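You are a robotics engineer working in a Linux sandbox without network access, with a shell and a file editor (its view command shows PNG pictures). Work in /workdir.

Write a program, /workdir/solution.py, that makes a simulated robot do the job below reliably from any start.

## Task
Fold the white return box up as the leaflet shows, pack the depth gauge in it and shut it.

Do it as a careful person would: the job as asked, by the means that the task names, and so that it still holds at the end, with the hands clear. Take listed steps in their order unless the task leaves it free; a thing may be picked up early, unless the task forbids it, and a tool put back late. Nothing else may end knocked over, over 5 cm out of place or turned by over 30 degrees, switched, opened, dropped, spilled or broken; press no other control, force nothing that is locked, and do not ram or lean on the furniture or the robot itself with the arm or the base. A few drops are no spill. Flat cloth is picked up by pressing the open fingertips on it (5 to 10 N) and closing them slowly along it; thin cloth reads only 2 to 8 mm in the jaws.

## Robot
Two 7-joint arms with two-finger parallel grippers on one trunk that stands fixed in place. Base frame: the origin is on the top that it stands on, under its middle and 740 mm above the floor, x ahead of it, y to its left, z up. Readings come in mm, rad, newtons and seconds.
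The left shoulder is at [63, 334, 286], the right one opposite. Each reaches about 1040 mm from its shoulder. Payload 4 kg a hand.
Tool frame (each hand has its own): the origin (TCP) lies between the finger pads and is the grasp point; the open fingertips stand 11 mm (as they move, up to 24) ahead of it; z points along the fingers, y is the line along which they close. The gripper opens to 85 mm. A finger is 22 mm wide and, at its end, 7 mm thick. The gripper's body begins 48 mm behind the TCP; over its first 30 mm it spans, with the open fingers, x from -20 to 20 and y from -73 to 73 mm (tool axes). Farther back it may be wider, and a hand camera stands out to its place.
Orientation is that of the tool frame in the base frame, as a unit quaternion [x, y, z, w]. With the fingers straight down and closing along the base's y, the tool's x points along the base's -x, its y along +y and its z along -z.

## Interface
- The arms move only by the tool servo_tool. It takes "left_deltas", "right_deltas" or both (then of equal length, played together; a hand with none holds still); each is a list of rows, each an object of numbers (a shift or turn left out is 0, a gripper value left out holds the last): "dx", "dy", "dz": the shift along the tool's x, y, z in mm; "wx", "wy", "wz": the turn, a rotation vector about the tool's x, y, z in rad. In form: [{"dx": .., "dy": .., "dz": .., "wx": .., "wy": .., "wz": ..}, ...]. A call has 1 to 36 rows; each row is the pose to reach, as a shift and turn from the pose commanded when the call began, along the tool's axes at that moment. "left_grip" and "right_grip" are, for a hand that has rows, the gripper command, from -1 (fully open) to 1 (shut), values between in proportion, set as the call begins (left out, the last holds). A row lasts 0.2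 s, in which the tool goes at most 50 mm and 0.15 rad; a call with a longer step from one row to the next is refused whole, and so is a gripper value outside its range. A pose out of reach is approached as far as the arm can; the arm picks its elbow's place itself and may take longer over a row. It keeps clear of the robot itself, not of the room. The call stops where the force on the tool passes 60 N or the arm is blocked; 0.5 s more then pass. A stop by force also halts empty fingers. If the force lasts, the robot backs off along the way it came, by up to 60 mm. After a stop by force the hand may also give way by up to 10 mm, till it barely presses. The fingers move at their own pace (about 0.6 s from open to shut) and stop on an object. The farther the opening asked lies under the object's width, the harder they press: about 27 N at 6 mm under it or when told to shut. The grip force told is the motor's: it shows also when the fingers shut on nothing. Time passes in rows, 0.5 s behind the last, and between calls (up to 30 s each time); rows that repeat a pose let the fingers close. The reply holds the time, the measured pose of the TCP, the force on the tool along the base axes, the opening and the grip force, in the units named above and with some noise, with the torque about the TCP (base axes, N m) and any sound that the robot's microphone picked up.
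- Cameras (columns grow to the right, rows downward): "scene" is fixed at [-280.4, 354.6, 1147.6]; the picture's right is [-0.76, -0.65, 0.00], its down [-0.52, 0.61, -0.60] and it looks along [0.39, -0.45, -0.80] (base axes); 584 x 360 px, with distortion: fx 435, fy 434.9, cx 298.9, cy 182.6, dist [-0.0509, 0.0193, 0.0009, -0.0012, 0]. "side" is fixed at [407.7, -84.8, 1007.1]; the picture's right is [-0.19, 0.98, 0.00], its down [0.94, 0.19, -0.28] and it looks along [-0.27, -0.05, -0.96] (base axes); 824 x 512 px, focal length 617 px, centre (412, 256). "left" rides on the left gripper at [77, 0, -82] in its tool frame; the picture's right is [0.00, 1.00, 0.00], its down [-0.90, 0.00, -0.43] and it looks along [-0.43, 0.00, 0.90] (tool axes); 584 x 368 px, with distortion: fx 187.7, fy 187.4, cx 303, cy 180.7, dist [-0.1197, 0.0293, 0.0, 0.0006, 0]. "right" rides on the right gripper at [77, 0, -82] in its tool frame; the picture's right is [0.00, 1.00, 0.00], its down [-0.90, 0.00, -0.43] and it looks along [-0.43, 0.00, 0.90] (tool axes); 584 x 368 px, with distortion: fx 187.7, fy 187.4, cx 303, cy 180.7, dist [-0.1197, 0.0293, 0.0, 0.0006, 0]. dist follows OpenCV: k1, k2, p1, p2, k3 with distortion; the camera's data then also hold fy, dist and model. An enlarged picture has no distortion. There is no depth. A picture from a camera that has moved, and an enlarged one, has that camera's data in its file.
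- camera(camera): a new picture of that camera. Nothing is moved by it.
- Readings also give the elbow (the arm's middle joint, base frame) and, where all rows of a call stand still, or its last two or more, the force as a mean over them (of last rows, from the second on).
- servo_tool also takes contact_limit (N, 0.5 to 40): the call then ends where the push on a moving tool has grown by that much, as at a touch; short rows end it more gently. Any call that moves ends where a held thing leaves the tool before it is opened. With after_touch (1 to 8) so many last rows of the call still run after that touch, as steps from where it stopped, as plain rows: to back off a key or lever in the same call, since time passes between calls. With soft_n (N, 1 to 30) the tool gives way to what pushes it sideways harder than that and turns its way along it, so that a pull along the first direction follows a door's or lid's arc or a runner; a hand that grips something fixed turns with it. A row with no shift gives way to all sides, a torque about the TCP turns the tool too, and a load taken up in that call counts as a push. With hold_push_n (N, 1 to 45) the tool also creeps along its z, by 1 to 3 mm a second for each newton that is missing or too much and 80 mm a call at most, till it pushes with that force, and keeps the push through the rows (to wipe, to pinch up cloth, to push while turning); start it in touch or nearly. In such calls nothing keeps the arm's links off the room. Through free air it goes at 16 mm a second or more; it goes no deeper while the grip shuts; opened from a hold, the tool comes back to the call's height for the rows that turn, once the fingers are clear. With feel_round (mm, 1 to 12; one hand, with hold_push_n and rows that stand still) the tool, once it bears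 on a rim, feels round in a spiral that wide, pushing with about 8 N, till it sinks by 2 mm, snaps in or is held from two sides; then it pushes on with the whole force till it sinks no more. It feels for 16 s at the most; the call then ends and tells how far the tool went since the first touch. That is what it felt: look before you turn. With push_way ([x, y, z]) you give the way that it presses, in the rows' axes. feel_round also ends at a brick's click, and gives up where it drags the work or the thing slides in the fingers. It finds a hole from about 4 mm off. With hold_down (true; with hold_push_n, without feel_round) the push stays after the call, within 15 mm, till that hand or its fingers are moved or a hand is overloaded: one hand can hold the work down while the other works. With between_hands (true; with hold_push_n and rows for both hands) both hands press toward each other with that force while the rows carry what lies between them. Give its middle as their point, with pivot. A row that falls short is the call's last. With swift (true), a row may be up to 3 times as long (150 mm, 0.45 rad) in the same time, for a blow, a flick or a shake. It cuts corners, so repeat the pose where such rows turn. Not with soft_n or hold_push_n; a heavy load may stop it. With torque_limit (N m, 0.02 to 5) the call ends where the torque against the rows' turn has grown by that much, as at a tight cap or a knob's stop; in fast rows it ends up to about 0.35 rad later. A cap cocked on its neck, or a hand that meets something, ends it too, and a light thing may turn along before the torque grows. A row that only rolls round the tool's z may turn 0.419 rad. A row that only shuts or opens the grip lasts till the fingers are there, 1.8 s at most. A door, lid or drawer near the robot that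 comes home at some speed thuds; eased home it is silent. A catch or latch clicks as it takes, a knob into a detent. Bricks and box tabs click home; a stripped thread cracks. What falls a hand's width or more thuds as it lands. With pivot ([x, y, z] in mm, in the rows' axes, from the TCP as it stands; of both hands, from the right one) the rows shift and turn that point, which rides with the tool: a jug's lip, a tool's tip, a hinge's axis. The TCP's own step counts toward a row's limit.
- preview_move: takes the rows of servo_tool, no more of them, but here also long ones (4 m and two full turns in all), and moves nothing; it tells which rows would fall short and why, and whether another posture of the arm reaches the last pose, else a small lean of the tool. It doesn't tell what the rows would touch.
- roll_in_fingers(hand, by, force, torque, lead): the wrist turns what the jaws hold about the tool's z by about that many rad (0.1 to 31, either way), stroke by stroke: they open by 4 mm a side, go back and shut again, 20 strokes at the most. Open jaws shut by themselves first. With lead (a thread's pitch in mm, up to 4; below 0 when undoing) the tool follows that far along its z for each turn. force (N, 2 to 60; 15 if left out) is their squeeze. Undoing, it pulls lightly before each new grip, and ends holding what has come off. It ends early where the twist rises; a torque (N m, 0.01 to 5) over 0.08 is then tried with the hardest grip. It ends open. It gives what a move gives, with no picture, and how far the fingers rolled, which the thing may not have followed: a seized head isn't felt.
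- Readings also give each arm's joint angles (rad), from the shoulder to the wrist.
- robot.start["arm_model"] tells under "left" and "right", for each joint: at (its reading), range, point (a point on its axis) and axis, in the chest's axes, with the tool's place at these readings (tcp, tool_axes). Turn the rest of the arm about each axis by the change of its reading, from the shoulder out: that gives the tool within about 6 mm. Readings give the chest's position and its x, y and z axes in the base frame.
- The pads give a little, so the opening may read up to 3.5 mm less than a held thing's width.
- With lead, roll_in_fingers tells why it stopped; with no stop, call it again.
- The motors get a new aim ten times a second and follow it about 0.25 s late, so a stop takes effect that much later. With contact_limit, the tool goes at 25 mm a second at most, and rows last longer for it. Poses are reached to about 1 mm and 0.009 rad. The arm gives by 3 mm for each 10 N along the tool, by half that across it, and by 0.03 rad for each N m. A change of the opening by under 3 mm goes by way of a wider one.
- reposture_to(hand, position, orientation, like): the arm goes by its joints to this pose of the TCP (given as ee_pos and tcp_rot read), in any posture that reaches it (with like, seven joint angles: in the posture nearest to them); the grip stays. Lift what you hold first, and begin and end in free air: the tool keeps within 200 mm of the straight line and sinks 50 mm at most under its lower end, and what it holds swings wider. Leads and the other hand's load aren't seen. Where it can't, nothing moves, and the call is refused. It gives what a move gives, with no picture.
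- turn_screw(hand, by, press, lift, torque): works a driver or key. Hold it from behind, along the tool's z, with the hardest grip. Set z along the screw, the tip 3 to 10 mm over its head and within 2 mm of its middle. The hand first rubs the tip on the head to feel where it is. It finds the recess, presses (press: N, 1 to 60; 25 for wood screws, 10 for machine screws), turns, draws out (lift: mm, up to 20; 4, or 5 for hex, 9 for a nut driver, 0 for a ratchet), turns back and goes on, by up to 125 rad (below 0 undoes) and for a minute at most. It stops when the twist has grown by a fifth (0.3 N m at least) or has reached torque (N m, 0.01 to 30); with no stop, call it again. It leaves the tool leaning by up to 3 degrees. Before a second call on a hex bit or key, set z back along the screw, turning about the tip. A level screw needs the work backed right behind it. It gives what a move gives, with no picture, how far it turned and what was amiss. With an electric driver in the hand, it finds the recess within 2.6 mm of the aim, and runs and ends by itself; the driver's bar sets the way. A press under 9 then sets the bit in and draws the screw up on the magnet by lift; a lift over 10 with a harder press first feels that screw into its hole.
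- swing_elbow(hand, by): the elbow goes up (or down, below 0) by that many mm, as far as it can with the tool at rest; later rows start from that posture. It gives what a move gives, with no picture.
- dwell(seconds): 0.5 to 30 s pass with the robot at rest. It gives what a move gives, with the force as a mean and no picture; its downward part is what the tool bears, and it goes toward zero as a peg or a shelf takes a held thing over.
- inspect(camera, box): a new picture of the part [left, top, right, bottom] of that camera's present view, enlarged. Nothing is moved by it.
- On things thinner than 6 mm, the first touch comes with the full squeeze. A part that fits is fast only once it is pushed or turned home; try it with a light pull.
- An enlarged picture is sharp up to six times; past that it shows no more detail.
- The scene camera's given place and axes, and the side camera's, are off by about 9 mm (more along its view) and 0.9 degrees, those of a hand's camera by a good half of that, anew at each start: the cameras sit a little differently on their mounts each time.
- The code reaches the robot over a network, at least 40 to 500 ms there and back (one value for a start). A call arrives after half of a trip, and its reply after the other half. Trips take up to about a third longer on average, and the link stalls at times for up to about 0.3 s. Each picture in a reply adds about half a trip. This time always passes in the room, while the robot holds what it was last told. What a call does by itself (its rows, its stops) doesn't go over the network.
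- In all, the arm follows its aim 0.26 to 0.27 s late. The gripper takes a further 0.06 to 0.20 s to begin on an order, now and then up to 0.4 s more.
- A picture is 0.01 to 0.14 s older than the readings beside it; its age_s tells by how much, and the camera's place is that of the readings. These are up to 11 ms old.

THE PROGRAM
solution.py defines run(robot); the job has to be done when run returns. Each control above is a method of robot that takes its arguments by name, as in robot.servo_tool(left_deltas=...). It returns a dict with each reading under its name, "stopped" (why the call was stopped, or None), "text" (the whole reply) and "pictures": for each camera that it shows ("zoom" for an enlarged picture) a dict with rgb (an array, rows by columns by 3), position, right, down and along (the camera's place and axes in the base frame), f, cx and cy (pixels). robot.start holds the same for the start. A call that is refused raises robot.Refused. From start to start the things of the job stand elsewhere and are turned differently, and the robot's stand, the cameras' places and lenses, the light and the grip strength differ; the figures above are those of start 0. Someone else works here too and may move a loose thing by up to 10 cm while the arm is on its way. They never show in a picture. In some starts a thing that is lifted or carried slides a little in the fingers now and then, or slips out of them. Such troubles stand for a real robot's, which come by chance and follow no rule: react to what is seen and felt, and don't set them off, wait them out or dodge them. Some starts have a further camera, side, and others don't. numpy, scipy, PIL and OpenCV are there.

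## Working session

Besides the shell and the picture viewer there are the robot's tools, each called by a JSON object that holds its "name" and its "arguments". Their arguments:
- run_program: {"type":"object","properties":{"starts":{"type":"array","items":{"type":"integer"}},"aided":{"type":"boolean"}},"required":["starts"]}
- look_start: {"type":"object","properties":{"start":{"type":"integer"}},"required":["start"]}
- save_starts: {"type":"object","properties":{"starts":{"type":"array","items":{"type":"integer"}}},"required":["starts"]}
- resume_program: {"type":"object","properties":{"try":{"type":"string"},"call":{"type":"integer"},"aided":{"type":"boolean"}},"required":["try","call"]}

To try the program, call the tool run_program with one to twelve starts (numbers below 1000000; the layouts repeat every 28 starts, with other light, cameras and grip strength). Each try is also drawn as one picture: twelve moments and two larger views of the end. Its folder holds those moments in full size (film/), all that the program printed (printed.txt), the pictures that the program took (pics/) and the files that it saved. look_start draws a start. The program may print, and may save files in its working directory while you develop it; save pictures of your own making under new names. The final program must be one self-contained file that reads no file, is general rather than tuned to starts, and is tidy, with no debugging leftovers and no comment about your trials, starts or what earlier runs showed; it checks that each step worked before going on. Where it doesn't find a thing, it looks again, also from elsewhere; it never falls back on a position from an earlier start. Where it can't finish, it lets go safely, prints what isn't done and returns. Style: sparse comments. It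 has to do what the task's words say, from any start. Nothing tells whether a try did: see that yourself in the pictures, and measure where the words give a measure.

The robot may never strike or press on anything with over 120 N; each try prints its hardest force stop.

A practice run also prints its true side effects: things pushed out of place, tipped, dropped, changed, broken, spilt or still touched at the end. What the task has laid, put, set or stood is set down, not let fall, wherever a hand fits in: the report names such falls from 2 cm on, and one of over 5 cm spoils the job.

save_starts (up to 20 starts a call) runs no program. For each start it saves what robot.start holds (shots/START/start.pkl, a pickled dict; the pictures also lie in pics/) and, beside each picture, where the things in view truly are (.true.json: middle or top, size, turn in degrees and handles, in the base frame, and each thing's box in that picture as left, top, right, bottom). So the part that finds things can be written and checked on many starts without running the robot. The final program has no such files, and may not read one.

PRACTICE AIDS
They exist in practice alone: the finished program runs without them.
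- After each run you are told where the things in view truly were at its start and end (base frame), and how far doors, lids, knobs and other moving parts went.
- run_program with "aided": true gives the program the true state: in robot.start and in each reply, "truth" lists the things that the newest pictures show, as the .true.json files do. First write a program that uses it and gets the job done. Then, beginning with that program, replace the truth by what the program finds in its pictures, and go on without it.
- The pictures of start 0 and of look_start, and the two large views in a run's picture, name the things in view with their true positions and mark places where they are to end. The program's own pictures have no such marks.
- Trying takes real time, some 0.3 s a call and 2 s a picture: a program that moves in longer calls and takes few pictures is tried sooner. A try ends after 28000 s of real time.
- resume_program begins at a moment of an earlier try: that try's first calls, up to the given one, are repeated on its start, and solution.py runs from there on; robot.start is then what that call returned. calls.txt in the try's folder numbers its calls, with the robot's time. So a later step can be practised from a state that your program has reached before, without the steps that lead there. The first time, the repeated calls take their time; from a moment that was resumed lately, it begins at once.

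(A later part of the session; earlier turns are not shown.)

```bash
cd /workdir && cat src/a_base.py src/b_card.py
```

```text
"""Fold the white return box, pack the depth gauge in it and shut it.

Lengths are mm, angles degrees, forces N. The box frame has its origin under the middle of the
floor panel, X toward the right side and Y toward the lid.
"""
import itertools
import re
from contextlib import suppress

import cv2
import numpy as np
from scipy import ndimage
from scipy.spatial.transform import Rotation

HANDS = ('left', 'right')
OTHER = {'left': 'right', 'right': 'left'}
OUTWARD = {'left': 1, 'right': -1}


class Setback(Exception):
    """A step did not work and may be tried again."""


class GiveUp(Exception):
    """The job cannot be finished."""


# ---------------------------------------------------------------- geometry

def vec(*v):
    return np.array(v, float)


def norm(v):
    return np.sqrt(np.einsum('...i,...i->...', v, v))


def unit(v):
    return v / np.maximum(norm(v), 1e-9)[..., None]


def cs(deg):
    return np.cos(np.radians(deg)), np.sin(np.radians(deg))


def wrap(deg):
    return (deg + 180) % 360 - 180


def bearing(v):
    return np.degrees(np.arctan2(v[..., 1], v[..., 0]))


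def rot(v):
    return Rotation.from_rotvec(v).as_matrix()


def rot_log(R):
    return Rotation.from_matrix(R).as_rotvec()


def rot_z(deg):
    c, s = cs(np.asarray(deg, float))
    o = np.zeros_like(c)
    return np.stack([c, -s, o, s, c, o, o, o, o + 1], -1).reshape(c.shape + (3, 3))


def tool(heading, lean=(0, 0)):
    """Fingers down, the camera toward heading, the hand leaning toward +x and +y by lean."""
    z = unit(vec(-np.tan(np.radians(lean[0])), -np.tan(np.radians(lean[1])), -1))
    x = vec(*cs(heading), 0)
    x = unit(x - z * (x @ z))
    return np.stack([x, np.cross(z, x), z], 1)


def finger_reach(opening):
    return 24.1 - 55 * (1 - np.sqrt(1 - ((opening / 2 - 5) / 57.15) ** 2))


def tip_at(point, R, offset=(0, 0, 24)):
    """The tool pose that puts the given point of the fingers on point."""
    return np.asarray(point, float) - R @ vec(*offset), R


def finger(point, heading, lean=(0, 0)):
    return tip_at(point, tool(heading, lean))


def raised(pose, dz):
    return pose[0] + vec(0, 0, dz), pose[1]


def above(pose, z):
    return raised(pose, max(0, z - pose[0][2]))


def stacked(poses):
    return np.array([p for p, _ in poses]), np.array([R for _, R in poses])


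def place_points(place, points):
    return points @ np.swapaxes(rot_z(place[..., 2]), -1, -2) + (place * vec(1, 1, 0))[..., None, :]


def place_pose(place, pose):
    """A pose in the box frame, seen from the base; place is (x, y, yaw), or an array of them."""
    B = rot_z(place[..., 2])
    return B @ pose[0] + place * vec(1, 1, 0), B @ pose[1]


def box_pose(place, pose):
    B = rot_z(place[2]).T
    return B @ (pose[0] - place * vec(1, 1, 0)), B @ pose[1]


# ---------------------------------------------------------------- arms

UPPER_ARM, FOREARM, WRIST = 420.8, 314.3, 309.5
HAND_BALLS = vec((0, 0, 5, 20), (0, 42, -45, 30), (0, -42, -45, 30), (0, 0, -100, 45), (77, 0, -90, 33),
                 (-55, 0, -115, 28), (0, 0, -170, 45), (0, 0, -240, 45), (0, 0, -WRIST, 52))
FOOT, MAST = 47, 22
FOOT_HEIGHTS = vec(110, 340, 340)


class Arms:
    def __init__(self, robot):
        self.robot = robot
        self.state = robot.start
        chest = vec(*robot.start['chest position'])
        self.shoulder = {}
        for h in HANDS:
            points = robot.start['arm_model'][h]['point']
            self.shoulder[h] = chest + vec(*points[0][:2], points[1][2])
        self.feet = vec((0, 0), *(s[:2] for s in self.shoulder.values()))
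        self.aim = {h: self.pose(h) for h in HANDS}
        self.opening = {h: 85 for h in HANDS}
        self.heard = ''

    def note(self, reply):
        if 'left_ee_pos' in reply:
            self.state = reply
        return reply

    def pose(self, h):
        return vec(*self.state[h + '_ee_pos']), Rotation.from_quat(self.state[h + '_tcp_rot']).as_matrix()

    def force(self, h):
        return vec(*self.state.get(h + '_mean force', self.state[h + '_contact_force']))

    def gap(self, h):
        return self.state[h + '_opening']

    def dwell(self, seconds):
        self.note(self.robot.dwell(seconds=seconds))

    def deltas(self, h, poses):
        p0, R0 = self.aim[h]
        return [dict(zip(('dx', 'dy', 'dz', 'wx', 'wy', 'wz'), map(float, (*R0.T @ (p - p0), *rot_log(R0.T @ R)))))
                for p, R in poses]

    def move(self, paths, step=45, turn=0.14, hold=0, grip=None, laden=False, **options):
        """Play the hands' lists of poses together; raises Setback where they are stopped or fall short."""
        count = max(map(len, paths.values()))
        paths = {h: [self.aim[h]] + p + p[-1:] * (count - len(p)) for h, p in paths.items()}
        rows = {h: [] for h in paths}
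        for i in range(count):
            legs = {h: (p[i + 1][0] - p[i][0], rot_log(p[i][1].T @ p[i + 1][1])) for h, p in paths.items()}
            n = int(np.ceil(max(max(norm(d) / step, norm(w) / turn, 1e-3) for d, w in legs.values())))
            for h, (d, w) in legs.items():
                rows[h] += [(paths[h][i][0] + d * k / n, paths[h][i][1] @ rot(w * k / n)) for k in range(1, n + 1)]
        for h in rows:
            rows[h] += rows[h][-1:] * hold
        self.opening.update(grip or {})
        total = len(next(iter(rows.values())))
        for part in np.array_split(np.arange(total), -(-total // 36)):
            args = dict(options)
            for h in rows:
                args[h + '_deltas'] = self.deltas(h, [rows[h][k] for k in part])
                args[h + '_grip'] = float(np.clip(1 - self.opening[h] / 42.5, -1, 1))
            reply = self.note(self.robot.servo_tool(**args))
            self.heard += reply.get('heard') or ''
            self.aim.update({h: rows[h][part[-1]] for h in rows})
            if reply['stopped'] or 'out of reach' in reply['text']:
                wanted, rest = dict(self.aim), re.search(r'row (\d+).*left the tool', reply['stopped'] or '')
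                self.settle(*HANDS)
                if laden or not rest:
                    raise Setback(reply['stopped'] or 'a pose was out of reach')
                # Card that slips from between the fingers ends a call too, and relaxes both arms.
                rest = {h: rows[h][part[0] + int(rest[1]):] or rows[h][-1:] for h in rows}
                return self.move({h: rest.get(h, [wanted[h]]) for h in HANDS}, step, turn, 2, **options)

    def settle(self, *hands):
        """In free air, take the measured pose as the commanded one."""
        for h in hands:
            self.aim[h] = self.pose(h)

    def balls(self, h, p, R):
        """Spheres (centres, radii) that cover the hand and the arm, with the elbow up."""
        hand = p[..., None, :] + HAND_BALLS[:, :3] @ np.swapaxes(R, -1, -2)
        S, wrist = self.shoulder[h], hand[..., -1, :]
        span = np.clip(norm(wrist - S), 150, 730)[..., None]
        u = unit(wrist - S)
        along = (UPPER_ARM ** 2 - FOREARM ** 2 + span ** 2) / (2 * span)
        elbow = S + u * along + unit(vec(0, 0, 1) - u * u[..., 2:]) * np.sqrt(np.maximum(UPPER_ARM ** 2 - along ** 2, 0))
        links = [wrist + (elbow - wrist) * t for t in (.25, .5, .75, 1)] + [elbow + (S - elbow) * t for t in (.25, .5, .75, 1)]
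        return np.concatenate([hand, np.stack(links, -2)], -2), np.r_[HAND_BALLS[:, 3], [50] * 8]

    def lift_elbow(self, h):
        """The elbow drifts aside as the arm works; put it back on top."""
        drift = self.balls(h, *self.pose(h))[0][12] - self.state[h + '_elbow']
        if norm(drift) > 45 and drift[2] > 2:
            with suppress(self.robot.Refused):
                self.note(self.robot.swing_elbow(hand=h, by=float(drift[2] + 3)))
            self.settle(h)

    def roll(self, h, p, R):
        """The camera's heading round the tool, counted from the way the arm reaches out."""
        x, z = R[..., 0], R[..., 2]
        level = x - (z - vec(0, 0, 1)) * x[..., 2:] / (z[..., 2:] - 1)
        return wrap(bearing(level) - bearing(p - z * WRIST - self.shoulder[h]))

    def ease(self, h, p, R, centres, radii):
        """How far (about mm) a pose is from the arm's limits and the robot's own feet."""
        wrist, elbow = centres[..., 8, :], centres[..., 12, :]
        span = norm(wrist - self.shoulder[h])
        bend = np.degrees(np.arccos(np.clip(np.sum(unit(wrist - elbow) * R[..., 2], -1), -1, 1)))
        beside = norm(centres[..., :13, None, :2] - self.feet)
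        feet = np.maximum(beside - FOOT, centres[..., :13, None, 2] - FOOT_HEIGHTS).min(-1)
        pillars = np.minimum(feet, beside[..., 0] - MAST) - radii[:13] - 8
        return np.min([span - 252, 710 - span, 2.5 * (113 - bend), 1.5 * (172 - abs(self.roll(h, p, R))), pillars.min(-1)], 0)

    def apart(self, poses, skip=0):
        """The clearance between the two arms; skip leaves out so many spheres of both hands."""
        (a, ra), (b, rb) = (self.balls(h, *poses[h]) for h in HANDS)
        gaps = norm(a[..., :, None, :] - b[..., None, :, :]) - ra[:, None] - rb
        gaps[..., :skip, :skip] = 1e3
        return gaps.min((-1, -2))

    def swing(self, h, start, goal, count, bulge=0):
        """Poses along an arc round the shoulder that never rolls the wrist through its stop."""
        S, ends = self.shoulder[h], []
        for p, R in (start, goal):
            lean = np.cross(vec(0, 0, -1), R[:, 2])
            lean = unit(lean) * np.arcsin(min(1, norm(lean)))
            heading = bearing(rot(-lean) @ R[:, 0])
            out = bearing(p - R[:, 2] * WRIST - S)
            ends.append(vec(norm((p - S)[:2]), bearing(p - S), p[2], *lean[:2], out + wrap(heading - out)))
        poses = []
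        for t in np.linspace(0, 1, count + 1)[1:]:
            r, a, z, lx, ly, heading = ends[0] + (ends[1] - ends[0]) * t
            poses.append((vec(*(S[:2] + (r + bulge * np.sin(np.pi * t)) * vec(*cs(a))), z), rot(vec(lx, ly, 0)) @ tool(heading)))
        return poses

    def straighten(self, h, pose):
        """Take the pose in the plain posture with the elbow up."""
        side = -OUTWARD[h]
        out, roll = np.radians(bearing(pose[0] - self.shoulder[h])), np.radians(self.roll(h, *pose))
        try:
            self.note(self.robot.reposture_to(hand=h, position=pose[0].tolist(), like=[side * out, .2, 0, 1.5, 0, 1.4, side * roll],
                                              orientation=Rotation.from_matrix(pose[1]).as_quat().tolist()))
        except self.robot.Refused:
            self.move({h: self.swing(h, self.aim[h], pose, 8)}, hold=2)
        self.settle(h)


# ---------------------------------------------------------------- the card

CARD = 3.0
HALF_X, HALF_Y, WALL = 81.5, 61.5, 39.0
EAR_Y, TOP_Y, INNER_Y, INNER_END = 58.2, 100.5, 107.4, 145.5
LID_Y, FLAP_Y, WING_X, WING = 101.0, 213.7, 77.2, 30.5
BACK = LID_Y - HALF_Y
SIDES = {-1: 'left', 1: 'right'}
GAUGE = vec(92, 52, 19)
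SQUARE = 96  # no hinge stays bent farther than this


def panels():
    """name: (parent, outline when flat); the first edge of an outline is its hinge."""
    def across(*half):
        return [(-half[0][0], half[0][1]), *half, *[(-x, y) for x, y in half[:0:-1]]]

    table = {
        'floor': (None, across((HALF_X, -HALF_Y), (HALF_X, HALF_Y))),
        'front': ('floor', across((HALF_X, -HALF_Y), (HALF_X, -TOP_Y))),
        'top': ('front', across((79.5, -TOP_Y), (79.5, -INNER_Y))),
        'inner': ('top', across((79.5, -INNER_Y), (76, -INNER_END))),
        'back': ('floor', across((HALF_X, HALF_Y), (HALF_X, LID_Y))),
        'lid': ('back', across((WING_X, LID_Y), (WING_X, FLAP_Y))),
        'flap': ('lid', across((72.5, FLAP_Y), (61, 244.7))),
    }
    right = {
        'side': ('floor', [(HALF_X, -EAR_Y), (HALF_X, EAR_Y), (120.5, EAR_Y), (120.5, -EAR_Y)]),
        'front ear': ('side', [(84, -EAR_Y), (119, -EAR_Y), (119, -89), (108.7, -108.8), (84, -108.8)]),
        'back ear': ('side', [(84, EAR_Y), (119, EAR_Y), (119, 85), (108.7, 105.3), (84, 105.3)]),
        'wing': ('lid', [(WING_X, 107), (WING_X, 208), (107.7, 196.3), (107.7, 142.5), (100.5, 125), (88, 112)]),
    }
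    for sx, side in SIDES.items():
        for name, (parent, outline) in right.items():
            table[f'{side} {name}'] = (f'{side} side' if parent == 'side' else parent, [(sx * x, y) for x, y in outline])
    return {name: (parent, vec(*outline)) for name, (parent, outline) in table.items()}


class Card:
    """The blank as hinged slabs, with points along their rims to match with pictures."""

    def __init__(self):
        self.panels = panels()
        self.names = list(self.panels)
        self.slabs, self.axes, rim = [], [], []
        for i, (name, (parent, outline)) in enumerate(self.panels.items()):
            ends = np.roll(outline, -1, 0)
            ways = unit(ends - outline)
            out = ways[:, ::-1] * vec(1, -1)
            out *= np.sign(np.sum(out * (outline - outline.mean(0)), 1))[:, None]
            hinges = [o[:2] for n, (p, o) in self.panels.items() if p == name or (n == name and parent)]
            folded = [any(abs((h - a) @ o).max() < 0.1 for h in hinges) for a, o in zip(outline, out)]
            self.slabs.append((np.r_[np.c_[out, np.zeros(len(out))], [(0, 0, 1), (0, 0, -1)]],
                               np.r_[np.sum(out * outline, 1), CARD, 0], np.r_[folded, 1, 1]))
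            self.axes.append(np.cross(vec(*-out[0], 0), vec(0, 0, 1)))
            for a, b, way in zip(outline, ends, ways):
                count = int(norm(b - a) / 6)
                rim += [(i, *(a + (b - a) * (k + .5) / count), z, *way, 0) for k in range(count) for z in (0, CARD)]
        rim = vec(*rim)
        self.owner, self.rim, self.ways = rim[:, 0].astype(int), rim[:, 1:4], rim[:, 4:]

    def hanging_on(self, hinge):
        return [self.names.index(hinge)] + [i for n, (parent, _) in self.panels.items() if parent == hinge for i in self.hanging_on(n)]

    def frames(self, place, folds):
        """Each panel's turn and shift from the flat blank to the base frame."""
        done = {None: (rot_z(place[2]), vec(*place[:2], 0))}
        for (name, (parent, outline)), axis in zip(self.panels.items(), self.axes):
            R, t = done[parent]
            Q, hinge = rot(axis * np.radians(folds.get(name, 0))), vec(*outline[0], CARD / 2)
            done[name] = R @ Q, t + R @ (hinge - Q @ hinge)
        return np.array([done[n][0] for n in self.names]), np.array([done[n][1] for n in self.names])

    def rim_points(self, frames, pick):
        R, t = (f[self.owner[pick]] for f in frames)
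        return np.einsum('nij,nj->ni', R, self.rim[pick]) + t, np.einsum('nij,nj->ni', R, self.ways[pick])

    def outline(self, place, folds):
        return self.rim_points(self.frames(place, folds), slice(None, None, 10))[0]

    def shadow(self, place, folds):
        """Points on the table under the card."""
        patch = ground(place, (280, 280), 8)
        return patch[np.isfinite(self.cast(self.frames(place, folds), vec(*place[:2], 5000), patch)[0])]

    def cast(self, frames, eye, targets):
        """Along rays from the eye: the share of the way to the first panel, and whether it is white there."""
        rays = np.ascontiguousarray((targets - eye).reshape(-1, 3).T, 'f4')
        depth, white = np.full(rays.shape[1], np.inf), np.zeros(rays.shape[1])
        for (normals, offsets, colour), R, t in zip(self.slabs, *frames):
            normals = normals @ R.T
            rate = normals.astype('f4') @ rays
            reach = (offsets + normals @ (t - eye)).astype('f4')[:, None] / np.where(rate == 0, 1e-9, rate)
            entries = np.where(rate < 0, reach, -np.inf)
            entry = entries.max(0)
            hit = (entry < np.where(rate >= 0, reach, np.inf).min(0)) & (entry > 0) & (entry < depth)
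            depth[hit], white[hit] = entry[hit], colour[entries[:, hit].argmax(0)]
        return depth.reshape(targets.shape[:-1]), white.reshape(targets.shape[:-1])
```

```bash
cd /workdir && cat src/e_steps.py
```

```text
# ---------------------------------------------------------------- the steps

class Step:
    """leaves: {hinge: (usual, least)}, the angles at which the step leaves the hinges that it bends."""
    force = 32
    opening = 0
    sequel = None  # a step that has to follow without the box being moved
    movable = True

    def __init__(self, name, leaves, stances, borne=()):
        self.name, self.leaves = name, leaves
        self.usual = {hinge: usual for hinge, (usual, _) in leaves.items()}
        self.choices = list(itertools.product(HANDS, stances))
        self.borne = vec(*[(x, y, 0) for x, y in ((0, 0), *borne)])
        self.before = self.after = {}

    def adapt(self, job):
        pass

    def done(self, job):
        return all(job.angle(hinge) >= least for hinge, (_, least) in self.leaves.items())


def holds(point, heading, lean, sways=(0, 15, -15)):
    """Poses that press on the point, leaning away toward heading and swaying to its left."""
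    c, s = cs(heading)
    return [[finger(point, heading, (lean * c - k * s, lean * s + k * c))] for k in sways]


class Fold(Step):
    """A closed finger prises a panel up by its free edge and bends it past upright, as card springs back."""

    def __init__(self, name, leaves, hinge, heading, length, bend, holders, borne=(), gap=6, lift=28):
        self.panel, self.hinge, self.heading = next(iter(leaves)), vec(*hinge), heading
        self.length, self.bend, self.start, self.lift = length, bend, length + gap, lift
        work = [self.pose(self.start, 0), self.bent(bend)]
        super().__init__(name, leaves, [Stance(work, hold) for hold in holders], borne)

    def pose(self, out, z):
        return finger((*(self.hinge + vec(*cs(self.heading)) * (out + 11)), z), self.heading)

    def bent(self, angle):
        (c, s), L, lap = cs(angle), self.length, 0.19 * self.length
        if angle <= 90:
            return self.pose(L * c - 5 * min(1, 2 - angle / 45), 0.5 + L * s - lap)
        return self.pose((L - lap) * c + 1.5 * s - 1.5, 0.5 + (L - lap) * s - 1.5 * c)

    def prise(self, job, h):
        """Push against the edge and rise, so that friction takes the edge along."""
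        L = self.length
        push = lambda: job.push(h)[:2] @ cs(self.heading)
        for preload in (16, 19, 22):
            out = L - 5
            job.go(h, [self.pose(self.start, -.3), self.pose(out, -.3)], step=3, hold=2)
            for _ in range(3):
                if push() < preload - 2:
                    out -= (preload - push()) * 0.5
                    job.go(h, [self.pose(out, -.3)], step=3, hold=2)
            job.go(h, [self.pose(out - L * (1 - cs(t)[0]), L * cs(t)[1]) for t in range(0, self.lift + 1, 4)], hold=3)
            lifted = push() > 4
            job.go(h, [self.pose(self.start, L * cs(self.lift)[1] - 3), self.pose(self.start, .5)], step=8)
            if lifted:
                return
        raise Setback('the edge did not come up')

    def act(self, job, h, way):
        job.lower(h, self.pose(self.start, 6))
        if job.angle(self.panel) < 15:
            self.prise(job, h)
        arc = [self.bent(t) for t in np.linspace(11, self.bend, self.bend // 7)]
        job.go(h, [self.pose(self.start, .5), self.pose(self.length + 1, .5)] + arc, step=5, hold=6)
        job.go(h, arc[:5:-2] + [self.pose(self.start, self.length / 2)], step=10)


class CreaseTop(Fold):
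    """Of the two close creases the nearer one gives, if the finger rises a little ahead of the edge."""

    def __init__(self, holders):
        super().__init__('crease of the top', {'top': (73, 55)}, (0, -TOP_Y), -90, INNER_END - TOP_Y, 148, holders,
                         [(-40, -100), (40, -100)], lift=32)

    def bent(self, angle):
        return raised(super().bent(angle), np.interp(angle, (15, 40, 70, 100), (0, 9, 9, 0)))


class Ears(Step):
    """A finger sweeps both ears of one side round, well past square."""

    def __init__(self, sx):
        self.sx, self.ears = sx, {sy: f'{SIDES[sx]} {end} ear' for sy, end in ((-1, 'front'), (1, 'back'))}
        work = [self.pose(sy, turn) for turn in (-50, 40, 140) for sy in self.ears]
        super().__init__(f'{SIDES[sx]} ears', {ear: (82, 75) for ear in self.ears.values()},
                         [Stance(work, hold) for hold in holds((-45 * sx, 0, CARD), 90 + 90 * sx, 26)])

    def pose(self, sy, turn, z=7, off=14.3):
        c, s = cs(turn)
        return finger((self.sx * (82 - 32 * s + off * c), sy * (EAR_Y + 32 * c + off * s), z), 90 - 90 * self.sx)

    def act(self, job, h, way):
        for sy, ear in self.ears.items():
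            if job.angle(ear) < self.leaves[ear][1]:
                job.lower(h, self.pose(sy, -50, off=17))
                job.go(h, [self.pose(sy, t) for t in np.linspace(-40, 152, 14)], hold=8)
                job.go(h, [self.pose(sy, t) for t in np.linspace(137, 55, 6)] + [self.pose(sy, 55, 60)])


class RollIn(Step):
    """The outer finger stands the front wall up; the inner one rolls the top over and pinches the tabs home."""
    opening = 85

    def __init__(self, holders):
        super().__init__('inner wall', {'front': (89, 80), 'top': (82, 0), 'inner': (96, 0)}, [
            Stance([self.pose(way, -100, 25, 85, 30), self.pose(way, -63, 36, 60, 42), self.low(way, 11, 18)], hold, way)
            for way in (0, 180) for hold in holders])
        self.shut = False

    def pose(self, heading, y, z, opening, lean):
        c, s = cs(lean)
        return tip_at((0, y + c * opening / 2, z + s * opening / 2), tool(heading, (0, -lean)), (0, 0, finger_reach(opening)))

    def low(self, heading, z, opening):
        """Leaning inward, a pinch lifts the tabs over the floor instead of wedging them into it."""
        return self.pose(heading, -63 - 0.14 * (41 - z), z, opening, -8)

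    def act(self, job, h, way):
        pose = lambda *where: self.pose(way, *where)
        job.lower(h, pose(-100, 25, 85, 30))
        job.go(h, [pose(-85, 28, 85, 30), pose(-63, 36, 85, 30), pose(-62, 36, 85, 42)], step=6, hold=2)
        for opening in (70, 58, 46, 34):
            job.go(h, [pose(-62, 36, opening, 42)], opening, hold=1)
        job.go(h, [pose(-63, 36, 34, 15), pose(-63, 34, 34, 0), self.low(way, 31, 34)], step=3, turn=.06, hold=2)
        job.go(h, [self.low(way, 10, 31)], 31, step=3, hold=2)
        job.arms.heard = ''
        for x in (0, -35, 35):
            along = lambda p: (p[0] + vec(x, 0, 0), p[1])
            if x:
                job.go(h, [along(pose(-74, 14, 60, -4))], step=10, hold=1)
                job.go(h, [along(self.low(way, 10, 31))], 31, hold=3)
            job.go(h, [along(self.low(way, 11, 18))], 0, hold=6)
            self.shut = job.arms.gap(h) < 15
            job.go(h, [along(pose(-74, 14, 60, -4))], 60, hold=3)
            if job.arms.heard.count('click') != 1:
                break
        job.go(h, [pose(-74, 50, 60, 0), pose(-100, 80, 60, 10)], step=12)

    def done(self, job):
        """Only the locked tabs keep the front wall upright, and with it the sides and their ears."""
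        locked = self.shut and super().done(job)
        if locked:
            job.folds.update(self.usual, **{f'{side} {part}': 89 for side in HANDS for part in ('side', 'front ear')})
        return locked


def lid_point(x, along, inside, back, lid):
    """A point that rides on the lid: so far along it from its hinge, and so far to its inner side."""
    (c, s), (cb, sb) = cs(back + lid), cs(back)
    return vec(x, HALF_Y + BACK * cb + along * c - inside * s, CARD / 2 + BACK * sb + along * s + inside * c)


def behind_lid(x, angle, opening=0, gap=0):
    """The fingers behind the lid's far edge, where that stands at the angle above the back wall's hinge."""
    (c, s), far = cs(angle), FLAP_Y - HALF_Y + CARD / 2
    return tip_at((x, HALF_Y + far * c + gap, far * s - 23.5), tool(90), (-11, 0, finger_reach(opening)))


def lid_rise(job):
    edge = lid_point(0, FLAP_Y - LID_Y, 0, job.angle('back'), job.angle('lid'))
    return bearing(edge[1:] - (HALF_Y, 0))


class LiftLid(Step):
    """The lid is lifted by a wing, which bends the back wall's hinge."""
    force = 25
    opening = 40

    def __init__(self):
        super().__init__('lid off the table', {'back': (23, 13), 'lid': (0, -90)}, [
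            Stance([self.pose(sx, 0), self.pose(sx, 60)], hold, sx) for sx in SIDES for hold in holds((0, -15, CARD), -90, 24, (-15 * sx, 0))],
            [(0, 130)])

    def pose(self, sx, angle):
        c, s = cs(angle)
        return finger((sx * 78, HALF_Y + 88.5 * c - 10.5 * s, 1.5 + 88.5 * s + 10.5 * c), 90, (0, 35 - angle))

    def act(self, job, h, sx):
        job.lower(h, self.pose(sx, 0))
        job.go(h, [self.pose(sx, 0)], 0, hold=3)
        job.go(h, [self.pose(sx, t) for t in range(5, 61, 5)], hold=8)
        job.go(h, [self.pose(sx, t) for t in range(55, 29, -5)], hold=1)
        job.go(h, [self.pose(sx, 30)], 40, hold=2)


class RaiseBack(Step):
    """A finger pushes the lid from behind till the back wall stands and the lid tips forward."""
    force = 13

    def __init__(self):
        work = [behind_lid(0, 25, gap=15), behind_lid(0, 60), self.pose(35)]
        super().__init__('back wall', {'back': (46, 36), 'lid': (14, -10)},
                         [Stance(work, hold) for hold in holds((0, -66, 41), -90, 33, (0, 20, -20))])

    def pose(self, lid):
        return tip_at(lid_point(0, 84, -1.5, 90, lid), tool(90), (-11, 0, 24))

    def act(self, job, h, way):
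        rise = lid_rise(job)
        job.lower(h, behind_lid(0, rise, gap=15))
        job.go(h, [behind_lid(0, t) for t in np.linspace(rise, 90, 16)], step=10)
        job.go(h, [self.pose(t) for t in (10, 20, 30, 35)], step=6, hold=6)
        job.go(h, [self.pose(10), behind_lid(0, 80), behind_lid(0, 65), behind_lid(0, 50, gap=10)], step=12)


class Pack(Step):
    """The gauge is carried low to the box, over the wall, and set down on its floor."""
    force = 0

    def __init__(self):
        super().__init__('depth gauge', {}, [Stance([gauge_pose((0, -5, way), GRASP_Z, 0)], []) for way in (0, 180)])
        self.either = self.choices

    def adapt(self, job):
        takers = job.planner.takers(job.gauge, job.rim())
        self.choices = [choice for choice in self.either if choice[0] in takers]

    def act(self, job, h, way):
        job.carry_gauge([vec(*place_points(job.place, vec((0, -5, 0)))[0, :2], job.place[2] + turn) for turn in (0, 180)], boxed=True)

    def done(self, job):
        if not job.spot_gauge(job.views, 180):
            job.seek_gauge()
        x, y, _ = box_pose(job.place, (job.gauge, np.eye(3)))[0]
        job.packed = abs(x) < 45 and abs(y) < 35
        return job.packed


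class TuckWings(Step):
    """One wing slides in along the leaning finger that holds the box; the hand that lowers the lid tucks the other."""
    force = 13
    opening = 85

    def __init__(self):
        stances = [Stance([behind_lid(40 * sx, 55, 85, 10), self.block(sx, 86, 34, 27, 102), self.block(sx, 88, 58, 27, 76),
                           self.block(sx, 88, 70, -3, 88)], [self.horn(sx, 38), self.horn(sx, 19)], sx) for sx in SIDES]
        super().__init__('wings', {'back': (86, 72), 'lid': (54, 38), 'left wing': (85, 0), 'right wing': (85, 0)}, stances)

    def horn(self, sx, lean):
        return tip_at((-82 * sx, 22, 40.5), tool(90 + 90 * sx, (-sx * lean, 0)), (3, 0, 24))

    def block(self, sx, back, lid, depth, x):
        """Open fingers, one on the lid's back and one that deep beside its edge at x."""
        low = lid_point(sx * x, 80, depth - 1.5, back, lid)
        high = lid_point(sx * (x - np.sqrt(85 ** 2 - depth ** 2)), 80, -1.5, back, lid)
        y = unit(low - high) * sx
        z = unit(y * y[2] - vec(0, 0, 1))
        return tip_at((low + high) / 2, np.stack([np.cross(y, z), y, z], 1), (-11, 0, finger_reach(85)))

    def act(self, job, h, sx):
        g, rise = OTHER[h], lid_rise(job)
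        block = lambda *where: self.block(sx, *where)
        job.lower(h, behind_lid(40 * sx, rise - 3, 85, 10))
        job.go(h, [behind_lid(40 * sx, t, 85) for t in np.linspace(rise, 90, 8)], step=10)
        job.go(h, [block(83, 30, 0, 100)], step=6, hold=2)
        sunk = job.sunk(g, self.horn(sx, 38))
        horn = lambda lean: (self.horn(sx, lean)[0] + sunk, self.horn(sx, lean)[1])
        job.go(g, [horn(lean) for lean in (33, 28, 23, 19)], turn=.05, hold=2)
        job.go(h, [block(86, 34, 0, 102), block(86, 34, 27, 102)], step=5, hold=1)
        job.go(h, [block(86, 34, 27, 76)], step=3, hold=2)
        for lids in ((40, 46), (52, 58)):
            job.go(h, [block(88, t, 27, 76) for t in lids], step=4, hold=2)
            if job.push(h)[2] > 12:
                raise Setback('a wing stands on the wall')
        job.go(h, [block(88, 58, 27, 88), block(88, 58, -3, 88), block(88, 64, -3, 88)], step=4, hold=1)
        out = raised(self.horn(sx, 19), 5)
        job.go(g, [out, (out[0] + vec(-40 * sx, 0, 15), out[1])], step=5, hold=1)
        job.go(h, [block(88, 68, -3, 88), block(88, 50, -8, 88)], step=4, hold=1)

    def done(self, job):
        """A wing left outside the wall would stand at its crease's own angle."""
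        seen = lambda wing, angle: job.eyes.support(job.views, job.place, {**job.folds, wing: angle}, [wing])
        tucked = super().done(job) and all(seen(f'{side} wing', 60) < seen(f'{side} wing', 85) + 3 for side in HANDS)
        if tucked:
            job.folds.update({f'{side} {part}': 86 for side in HANDS for part in ('wing', 'back ear')})
        return tucked


class TuckFlap(Step):
    """One finger lowers the lid while the other bends the flap in behind the front wall; then the lid is pressed home."""
    force = 0

    def __init__(self):
        stances = []
        for sway in (0, 15, -15):
            R = tool(-90, (sway, -30))
            stances.append(Stance([self.on_lid(87, tilt) for tilt in (40, 12, -4)],
                                  [self.on_flap(R, 87, 23, 70, 14), self.on_flap(R, 87, 12, 105)], R))
        super().__init__('flap and lid', {'back': (90, 83), 'lid': (91, 78), 'flap': (88, 0)}, stances)
        self.presses = 0

    def on_lid(self, back, tilt):
        return tip_at(lid_point(0, 58, -1.5, back, 180 - back - tilt), tool(90, (0, 30)), (11, 0, 24))

    def on_flap(self, R, back, tilt, bend, gap=0):
        """The finger's corner on the flap's outer face, and above the wall, with the lid at that tilt from level."""
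        hinge, (c, s) = lid_point(0, FLAP_Y - LID_Y, 0, back, 180 - back - tilt), cs(bend - tilt)
        return tip_at(hinge + min(19, (hinge[2] - 56) / s) * vec(0, -c, -s) + (1.5 + gap) * vec(0, -s, c), R, (-11, 0, 24))

    def tilt(self, job):
        return 180 - job.angle('back') - job.angle('lid')

    def tuck(self, job, h, R):
        g, back, bend, tilt = OTHER[h], job.angle('back'), min(job.angle('flap'), 70), min(self.tilt(job), 23)
        job.go(h, [self.on_lid(back, t) for t in (tilt + 7, tilt)], step=4, hold=2)
        job.lower(g, self.on_flap(R, back, tilt, bend, 14))
        job.folds['lid'] = 180 - back - tilt
        job.glance()
        back = max(job.angle('back'), 89)
        job.go(g, [self.on_flap(R, back, tilt, b) for b in np.linspace(bend, 113, 5)], step=3, hold=1)
        stages = list(zip(np.linspace(tilt, 12, 7)[1:], (113, 113, 113, 113, 111, 105)))
        job.arms.move({h: [job.at(self.on_lid(back, t)) for t, _ in stages],
                       g: [job.at(self.on_flap(R, back, *stage)) for stage in stages]}, hold=3)
        job.go(g, [raised(self.on_flap(R, back, 12, 103, gap), gap / 2) for gap in (10, 45)], step=6, hold=2)

    def act(self, job, h, R):
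        job.lower(h, self.on_lid(job.angle('back'), self.tilt(job) + 10))
        if self.tilt(job) > 9:
            self.tuck(job, h, R)
        job.go(h, [self.on_lid(89, 7)], step=2, hold=2)
        if job.push(h)[2] > 13:
            raise Setback('the flap stands on the wall')
        job.go(h, [self.on_lid(91, 0), self.on_lid(91, -5)], step=2, hold=10)
        job.go(h, [self.on_lid(91, 10)], step=3)
        self.presses += 1

    def done(self, job):
        return super().done(job) and self.tilt(job) < (-90, 4, 9)[min(self.presses, 2)]


def chain(steps, folds):
    for step in steps:
        step.before = folds
        step.after = folds = {**folds, **step.usual}


def leaflet():
    """The steps in their order; the top, wings and flap are creased while they still lie flat."""
    front_holds = holds((0, 42, CARD), 90, 24)
    steps = [Fold(f'{side} side', {f'{side} side': (82, 70), f'{side} front ear': (-25, -90), f'{side} back ear': (-25, -90)},
                  (sx * HALF_X, 0), 90 - 90 * sx, WALL, 166, holds((-45 * sx, 0, CARD), 90 + 90 * sx, 24)) for sx, side in SIDES.items()]
    steps += [Ears(-1), Ears(1),
              CreaseTop(front_holds),
              Fold('front wall', {'front': (43, 34)}, (0, -HALF_Y), -90, WALL + 1.5, 85, front_holds, gap=24),
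              RollIn(holds((0, 42, CARD), 90, 28))]
    steps += [Fold(f'crease of the {side} wing', {f'{side} wing': (61, 50)}, (sx * WING_X, 150), 90 - 90 * sx, WING, 120,
                   holds((-42 * sx, 150, CARD), 90 + 90 * sx, 20), [(-60, 190), (60, 190), (-60, 110), (60, 110)])
              for sx, side in SIDES.items()]
    steps += [Fold('crease of the flap', {'flap': (68, 56)}, (0, FLAP_Y), 90, 31, 130, holds((0, 128, CARD), -90, 30),
                   [(-40, 205), (40, 205)]),
              LiftLid(), RaiseBack(), Pack(), TuckWings(), TuckFlap()]
    steps[-2].sequel, steps[-1].movable = steps[-1], False
    chain(steps, {})
    return steps
```

```bash
cd /workdir && cat src/f_job.py
```

```text
# ---------------------------------------------------------------- the job

class Job:
    def __init__(self, robot):
        self.robot, self.arms = robot, Arms(robot)
        self.eyes = Eyes(self.arms)
        self.card = self.eyes.card
        self.place = self.gauge = self.planner = self.views = None
        self.folds, self.packed, self.calibrated = {}, False, False

    # ---- moving in the box frame

    def at(self, pose):
        return place_pose(self.place, pose)

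    def local(self, h):
        return box_pose(self.place, self.arms.aim[h])

    def angle(self, hinge):
        return self.folds.get(hinge, 0)

    def rim(self):
        return self.card.outline(self.place, self.folds)

    def push(self, h):
        return rot_z(self.place[2]).T @ self.arms.force(h)

    def sunk(self, h, pose):
        return self.local(h)[0] - pose[0]

    def go(self, h, poses, opening=None, **options):
        self.arms.move({h: [self.at(p) for p in poses]}, grip=None if opening is None else {h: opening}, **options)

    def lower(self, h, pose):
        """Come down on the pose from above, slowly at the end."""
        start, near = self.local(h), raised(pose, 30)
        self.go(h, [above(pose, max(start[0][2], near[0][2])), near])
        self.go(h, [pose], step=8, hold=2)
        self.arms.settle(h)

    def press(self, h, pose, force):
        self.lower(h, raised(pose, 9))
        self.go(h, [raised(pose, -6)], step=4, hold=2)
        push = self.push(h)
        if push[2] < 2:
            raise Setback('the hand found nothing to press on')
        self.go(h, [(raised(pose, -6)[0] + 0.35 * (push - vec(0, 0, force)), pose[1])], step=4, hold=2)

    def travel(self, goals, grip=None, then=None):
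        arms = self.arms
        arms.opening.update(grip or {})
        for attempt in range(3):
            try:
                for leg in self.planner.routes(goals, then or {}):
                    arms.move(leg, hold=2)
                    arms.settle(*leg)
                    for h in leg:
                        arms.lift_elbow(h)
                return
            except Setback:
                if all(norm(arms.aim[h][0] - p) + 100 * norm(rot_log(arms.aim[h][1].T @ R)) < 25 for h, (p, R) in goals.items()):
                    return
                if attempt:
                    self.home()
                for h in HANDS:
                    arms.lift_elbow(h)
        raise Setback('the hands could not get there')

    def home(self):
        """Bring both arms up to their plain postures."""
        arms = self.arms
        for z, reach in ((315, 900), (380, 480)):
            ups = {}
            for h, (p, R) in arms.aim.items():
                S = arms.shoulder[h]
                ups[h] = [(vec(*(S + (p - S) * min(1, reach / norm((p - S)[:2])))[:2], max(z, p[2])), R)]
            with suppress(Setback):
                arms.move(ups)
        for h in 2 * sorted(HANDS, key=lambda h: -OUTWARD[h] * arms.aim[h][0][1]):
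            spot = vec(410, 220 * OUTWARD[h], 390)
            with suppress(Setback):
                if norm(arms.aim[h][0] - spot) > 10:
                    arms.straighten(h, (spot, tool(0)))

    def rise(self):
        """Low hands go up together, so that they cannot hook on each other."""
        for _ in range(3):
            low = {h: pose for h, pose in self.arms.aim.items() if pose[0][2] < HOVER - 30}
            if not low:
                return
            lift = HOVER - min(p[2] for p, _ in low.values())
            with suppress(Setback):
                self.arms.move({h: [raised(pose, lift)] for h, pose in low.items()}, step=30, hold=2)
                self.arms.settle(*low)

    # ---- looking

    def survey(self):
        """Raise the hands, then find the table, the blank and the gauge."""
        arms, views = self.arms, []
        self.home()
        for x, heading in ((410, 0), (290, -90), (350, 70), (330, -40)):
            arms.move({h: arms.swing(h, arms.aim[h], (vec(x, 220 * k, 390), tool(heading * k)), 8) for h, k in OUTWARD.items()}, hold=2)
            arms.settle(*HANDS)
            views += [self.eyes.look(h) for h in HANDS]
            if len(views) < 4:
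                continue
            everything = views + [self.eyes.look('scene')]
            place, score = self.eyes.search(views, vec(350, 0, 0), {}, 450, range(0, 360, 5), cell=6)
            self.gauge, likeness = find_gauge(everything, (300, 0), 760, 4, range(0, 360, 12))
            if score > 0.3 and likeness > 0.65:
                self.place = self.eyes.refine(views, place, {}, learn=True).place
                covered = np.r_[self.card.shadow(self.place, {}), ground(self.gauge, (48, 48), 8).reshape(-1, 3)]
                self.planner = Planner(arms, self.card, Table(everything, covered, arms.feet))
                return
        raise GiveUp('the blank and the gauge were not both found')

    def viewpoints(self, h, target, z=HOVER):
        """Poses above the target with room for the hand, in the order of their roll."""
        out = bearing(target[:2] - self.arms.shoulder[h][:2])
        poses = [(vec(*target[:2], z), tool(out + roll)) for roll in range(-140, 141, 20)]
        return [p for p in poses if self.planner.room(h, p) > 5]

    def calibrate(self):
        """Views of the flat blank with the wrists rolled far round tell how the cameras sit on the hands."""
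        views = []
        for h in HANDS:
            poses = self.viewpoints(h, self.at((vec(0, 30, 0), np.eye(3)))[0])
            for k in sorted({0, len(poses) // 2, len(poses) - 1}) if poses else ():
                self.travel({h: poses[k]}, {h: 85})
                views.append(self.eyes.look(h))
        if self.eyes.bare(views, self.place, self.folds) < 0.06:
            self.place = self.eyes.refine(views, self.place, self.folds, learn=True).place
            self.calibrated = True

    def sight(self, usual, half, turns):
        """Fit the box to new pictures from both hands, if it shows clearly in them."""
        self.views = [self.eyes.look(h) for h in HANDS]
        fit = self.eyes.locate(self.views, self.place, self.folds, usual, half, turns)
        clear = fit.count >= 40 and fit.share > 0.18 and self.eyes.bare(self.views, fit.place, fit.folds) < 0.1
        if clear:
            self.place, self.folds = fit.place, fit.folds
        return clear

    def glance(self):
        """Follow small shifts of the box while the hands are at it."""
        if not self.sight({}, 40, range(-15, 16, 3)) and self.eyes.bare(self.views, self.place, self.folds) > 0.15:
            raise Setback('the box is not where it was')

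    def look(self, usual=None):
        """Find the box and the gauge again, and measure the hinges whose usual angles are given."""
        nearer = sorted(HANDS, key=lambda h: norm(self.arms.shoulder[h][:2] - self.place[:2]))
        for retry in range(5):
            poses = self.viewpoints(nearer[retry % 2], self.place, 300) if retry > 1 else []
            if poses:
                self.travel({nearer[retry % 2]: poses[len(poses) * (retry - 1) // 4]})
            if self.sight(usual or {}, *((250, range(-180, 180, 4)) if retry else (130, range(-42, 43, 3)))):
                break
        else:
            raise GiveUp('the box was lost from sight')
        if not self.packed:
            self.spot_gauge(self.views, 180)

    # ---- the gauge

    def gauge_near(self, points, gap):
        return not self.packed and norm(points[..., :2] - self.gauge[:2]).min() < 53 + gap

    def spot_gauge(self, views, half):
        gauge, likeness = find_gauge(views, self.gauge, half, 3 if half < 250 else 4, range(0, 360, 10))
        if likeness > 0.7:
            self.gauge = gauge
        return likeness > 0.7

    def pick_gauge(self, h, place, lean):
        """Come down over the gauge in stages, looking at each, and grip it by its long sides; gives the grasp's place."""
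        arms = self.arms
        for z, half in ((HOVER, 200), (110, 80)):
            arms.move({h: [gauge_pose(place, z, lean)]}, hold=2)
            arms.settle(h)
            view, before = self.eyes.look(h), self.gauge
            rough, likeness = find_gauge([view], before, half, 3, range(0, 360, 10))
            if likeness < 0.6:
                self.rise()
                self.seek_gauge()
                raise Setback('the gauge was not where it had been')
            self.gauge = find_gauge([view], rough, 76, 1, rough[2] + np.arange(-8, 9, 2))[0]
            shift = vec(*(self.gauge - before)[:2], wrap(self.gauge[2] - before[2]))
            if norm(shift[:2]) > 30 or abs(shift[2]) > 20:
                raise Setback('the gauge has been moved')
            place = place + shift
        grasp = gauge_pose(place, GRASP_Z, lean)
        arms.move({h: [raised(grasp, 30)]}, step=15, hold=1)
        arms.move({h: [grasp]}, step=5, hold=1, contact_limit=8)
        arms.move({h: [grasp]}, grip={h: 42}, hold=4)
        return place

    def carry_gauge(self, ends, boxed=False):
        """Take the gauge to one of the ends; where that fails, it is set down at the last clear spot on the way."""
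        arms, box = self.arms, self.place
        h, lean, track = self.planner.carry(self.gauge, self.rim(), ends)
        pose = lambda row, z=None: gauge_pose(row, z or row[3], lean)
        self.travel({h: pose(track[0], HOVER)}, {h: 80}, then={h: [*map(pose, track), pose(track[-1], HOVER)]})
        track[0, :3] = self.pick_gauge(h, track[0, :3], lean)
        twist = self.gauge[2] - track[0, 2]
        clear = [k for k, row in enumerate(track[:-1]) if not k or row[3] == CARRY_Z and self.planner.table.inside(row) > 50]
        stops = sorted({*clear[::10], clear[-1], len(track) - 1})

        def bear(poses, step):
            if not self.holds_gauge(h):
                raise Setback('the gauge is not in the fingers')
            try:
                arms.move({h: poses}, step=step, turn=.1, hold=2, laden=True)
            finally:
                self.gauge = vec(*arms.aim[h][0][:2], twist + bearing(arms.aim[h][1][:, 0]))

        back, rest_z = [], GRASP_Z
        try:
            bear([pose(track[0])], 10)
            for a, b in zip(stops, stops[1:]):
                back = track[a:b + 1]
                if boxed and b == stops[-1]:
                    self.glance()
                    end = self.at(box_pose(box, pose(track[b])))[0]
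                    track[a:, :3] += np.linspace(0, 3, b + 1 - a).clip(0, 1)[:, None] * vec(*(end - track[b, :3])[:2], wrap(self.place[2] - box[2]))
                bear([*map(pose, track[a + 1:b + 1])], 25)
            back, rest_z = [], GRASP_Z + CARD * boxed
        finally:
            with suppress(Setback):
                if len(back):
                    back = back[norm(back[:, :2] - self.gauge[:2]).argmin()::-1]
                    bear([*map(pose, back)], 25)
            self.set_down(h, rest_z + abs(lean) / 7)

    def holds_gauge(self, h):
        return abs(self.arms.gap(h) - GAUGE[1]) < 6

    def set_down(self, h, z):
        """Open the hand, having lowered what it still holds until that touches."""
        arms = self.arms
        if self.holds_gauge(h):
            with suppress(Setback):
                arms.move({h: [raised(arms.aim[h], z - arms.aim[h][0][2])]}, step=4, hold=1, contact_limit=8)
        arms.move({h: [arms.aim[h]]}, grip={h: 66}, hold=3)
        self.rise()

    def seek_gauge(self):
        for h, shift in itertools.product(HANDS, (0, 1, 2)):
            poses = self.viewpoints(h, self.gauge + (self.place - self.gauge) * shift / 2, 300)
            if poses:
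                self.travel({h: poses[len(poses) * (shift + 1) // 4]}, {h: 85})
                if self.spot_gauge([self.eyes.look(h)], 500):
                    return
        raise GiveUp('the gauge was lost from sight')

    # ---- the box

    def slide(self, places):
        """Move the box one straight stretch along these places."""
        h, handle, line = self.planner.hop(self.place, self.folds, places)
        opening = 36 if walls(self.folds) else 85
        before, change, swept = self.place, line[-1] - line[0], [place_pose(p, handle) for p in line]
        self.travel({h: above(self.at(handle), HOVER)}, {h: opening}, then={h: swept + [above(swept[-1], HOVER)]})
        self.look()
        if norm(self.place - before) > 20 or self.gauge_near(place_points(line, self.card.outline(vec(0, 0, 0), self.folds)), 0):
            return
        try:
            if walls(self.folds):
                self.lower(h, handle)
                self.go(h, [handle], 0, hold=3)
            else:
                self.press(h, handle, 18)
            held, line = self.local(h), self.place + np.linspace(0, 1, 16)[:, None] * change
            self.arms.move({h: [place_pose(p, held) for p in line[1:]]}, step=16, turn=.1, hold=2)
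            self.place = line[-1]
        finally:
            self.arms.move({h: [self.arms.aim[h]]}, grip={h: opening}, hold=2)
            self.rise()
        self.look()

    def arrange(self, steps):
        """Get the box to where both hands can do the first step, with the gauge out of the way."""
        step, goal, hops = steps[0], None, 0
        for _ in range(16):
            step.adapt(self)
            room, choice = self.planner.step_room(self.place[None], step)
            h, stance = step.choices[choice[0]]
            there = goal is not None and norm(wrap(self.planner.grid[goal] - self.place) * (1, 1, 3)) < 8
            stay = room[0] > (12 if hops else 4) or there or hops > 3 and room[0] > 0 or not step.movable
            if stay:
                places = self.place[None]
            else:
                goal = goal or self.planner.goal(self.place, steps)
                places = np.r_[[self.place], self.planner.box_course(self.place, self.folds, goal)]
            needed = np.r_[self.card.outline(vec(0, 0, 0), self.folds), [p for p, _ in stance.work + stance.hold]]
            if not (stay and isinstance(step, Pack)) and self.gauge_near(place_points(places, needed), 25):
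                self.carry_gauge(self.planner.parking(self.gauge, places))
                self.look()
            elif not stay:
                self.slide(places[1:])
                hops += 1
            elif not self.calibrated and not any(self.folds.values()):
                self.calibrate()
                self.look()
            else:
                return h, stance
        raise Setback('the box could not be brought to a good place')

    def prepare(self, steps):
        """Bring the hands over the box and hold it down; gives the working hand and its way to work."""
        step = steps[0]
        h, stance = self.arrange(steps)
        g = OTHER[h]
        if stance.hold:
            before = self.place
            self.travel({h: above(self.at(stance.work[0]), HOVER), g: above(self.at(stance.hold[0]), HOVER)}, {h: step.opening, g: 0})
            self.look()
            if norm(wrap(self.place - before)) > 12:
                raise Setback('the box has been moved')
        if step.force:
            self.press(g, stance.hold[0], step.force)
            self.glance()
        return h, stance.way

    def reorder(self, steps):
        """Of a left step and its right twin, take first the one that suits the box's place."""
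        if len(steps) > 1 and steps[0].name.replace('left', 'right') == steps[1].name:
            left, right = (self.planner.step_room(self.place[None], step)[0][0] for step in steps[:2])
            if left < min(right, 12):
                before, steps[:2] = steps[0].before, steps[1::-1]
                chain(steps, before)

    def do(self, steps):
        step = steps[0]
        for _ in range(6):
            begun = False
            try:
                h, way = self.prepare(steps)
                begun = True
                step.act(self, h, way)
            except Setback as why:
                print(f'{step.name}: {why}')
            self.let_go()
            if begun:
                self.folds.update({hinge: step.before.get(hinge, 0) for hinge in step.usual})
            self.look(step.usual if begun else None)
            if begun and step.done(self):
                return
        raise GiveUp(f'{step.name} did not work')

    def let_go(self):
        for h in HANDS:
            if 2 < self.arms.gap(h) < 30:
                self.arms.move({h: [self.arms.aim[h]]}, grip={h: 36}, hold=3)
        self.rise()


def run(robot):
    job, steps = Job(robot), leaflet()
    try:
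        job.survey()
        while steps:
            job.reorder(steps)
            job.do(steps)
            steps.pop(0)
        print('The box is folded, packed and shut.')
    except (GiveUp, Setback, robot.Refused) as why:
        job.let_go()
        print(f'Stopped: {why}. Not done: {", ".join(step.name for step in steps)}.')
```

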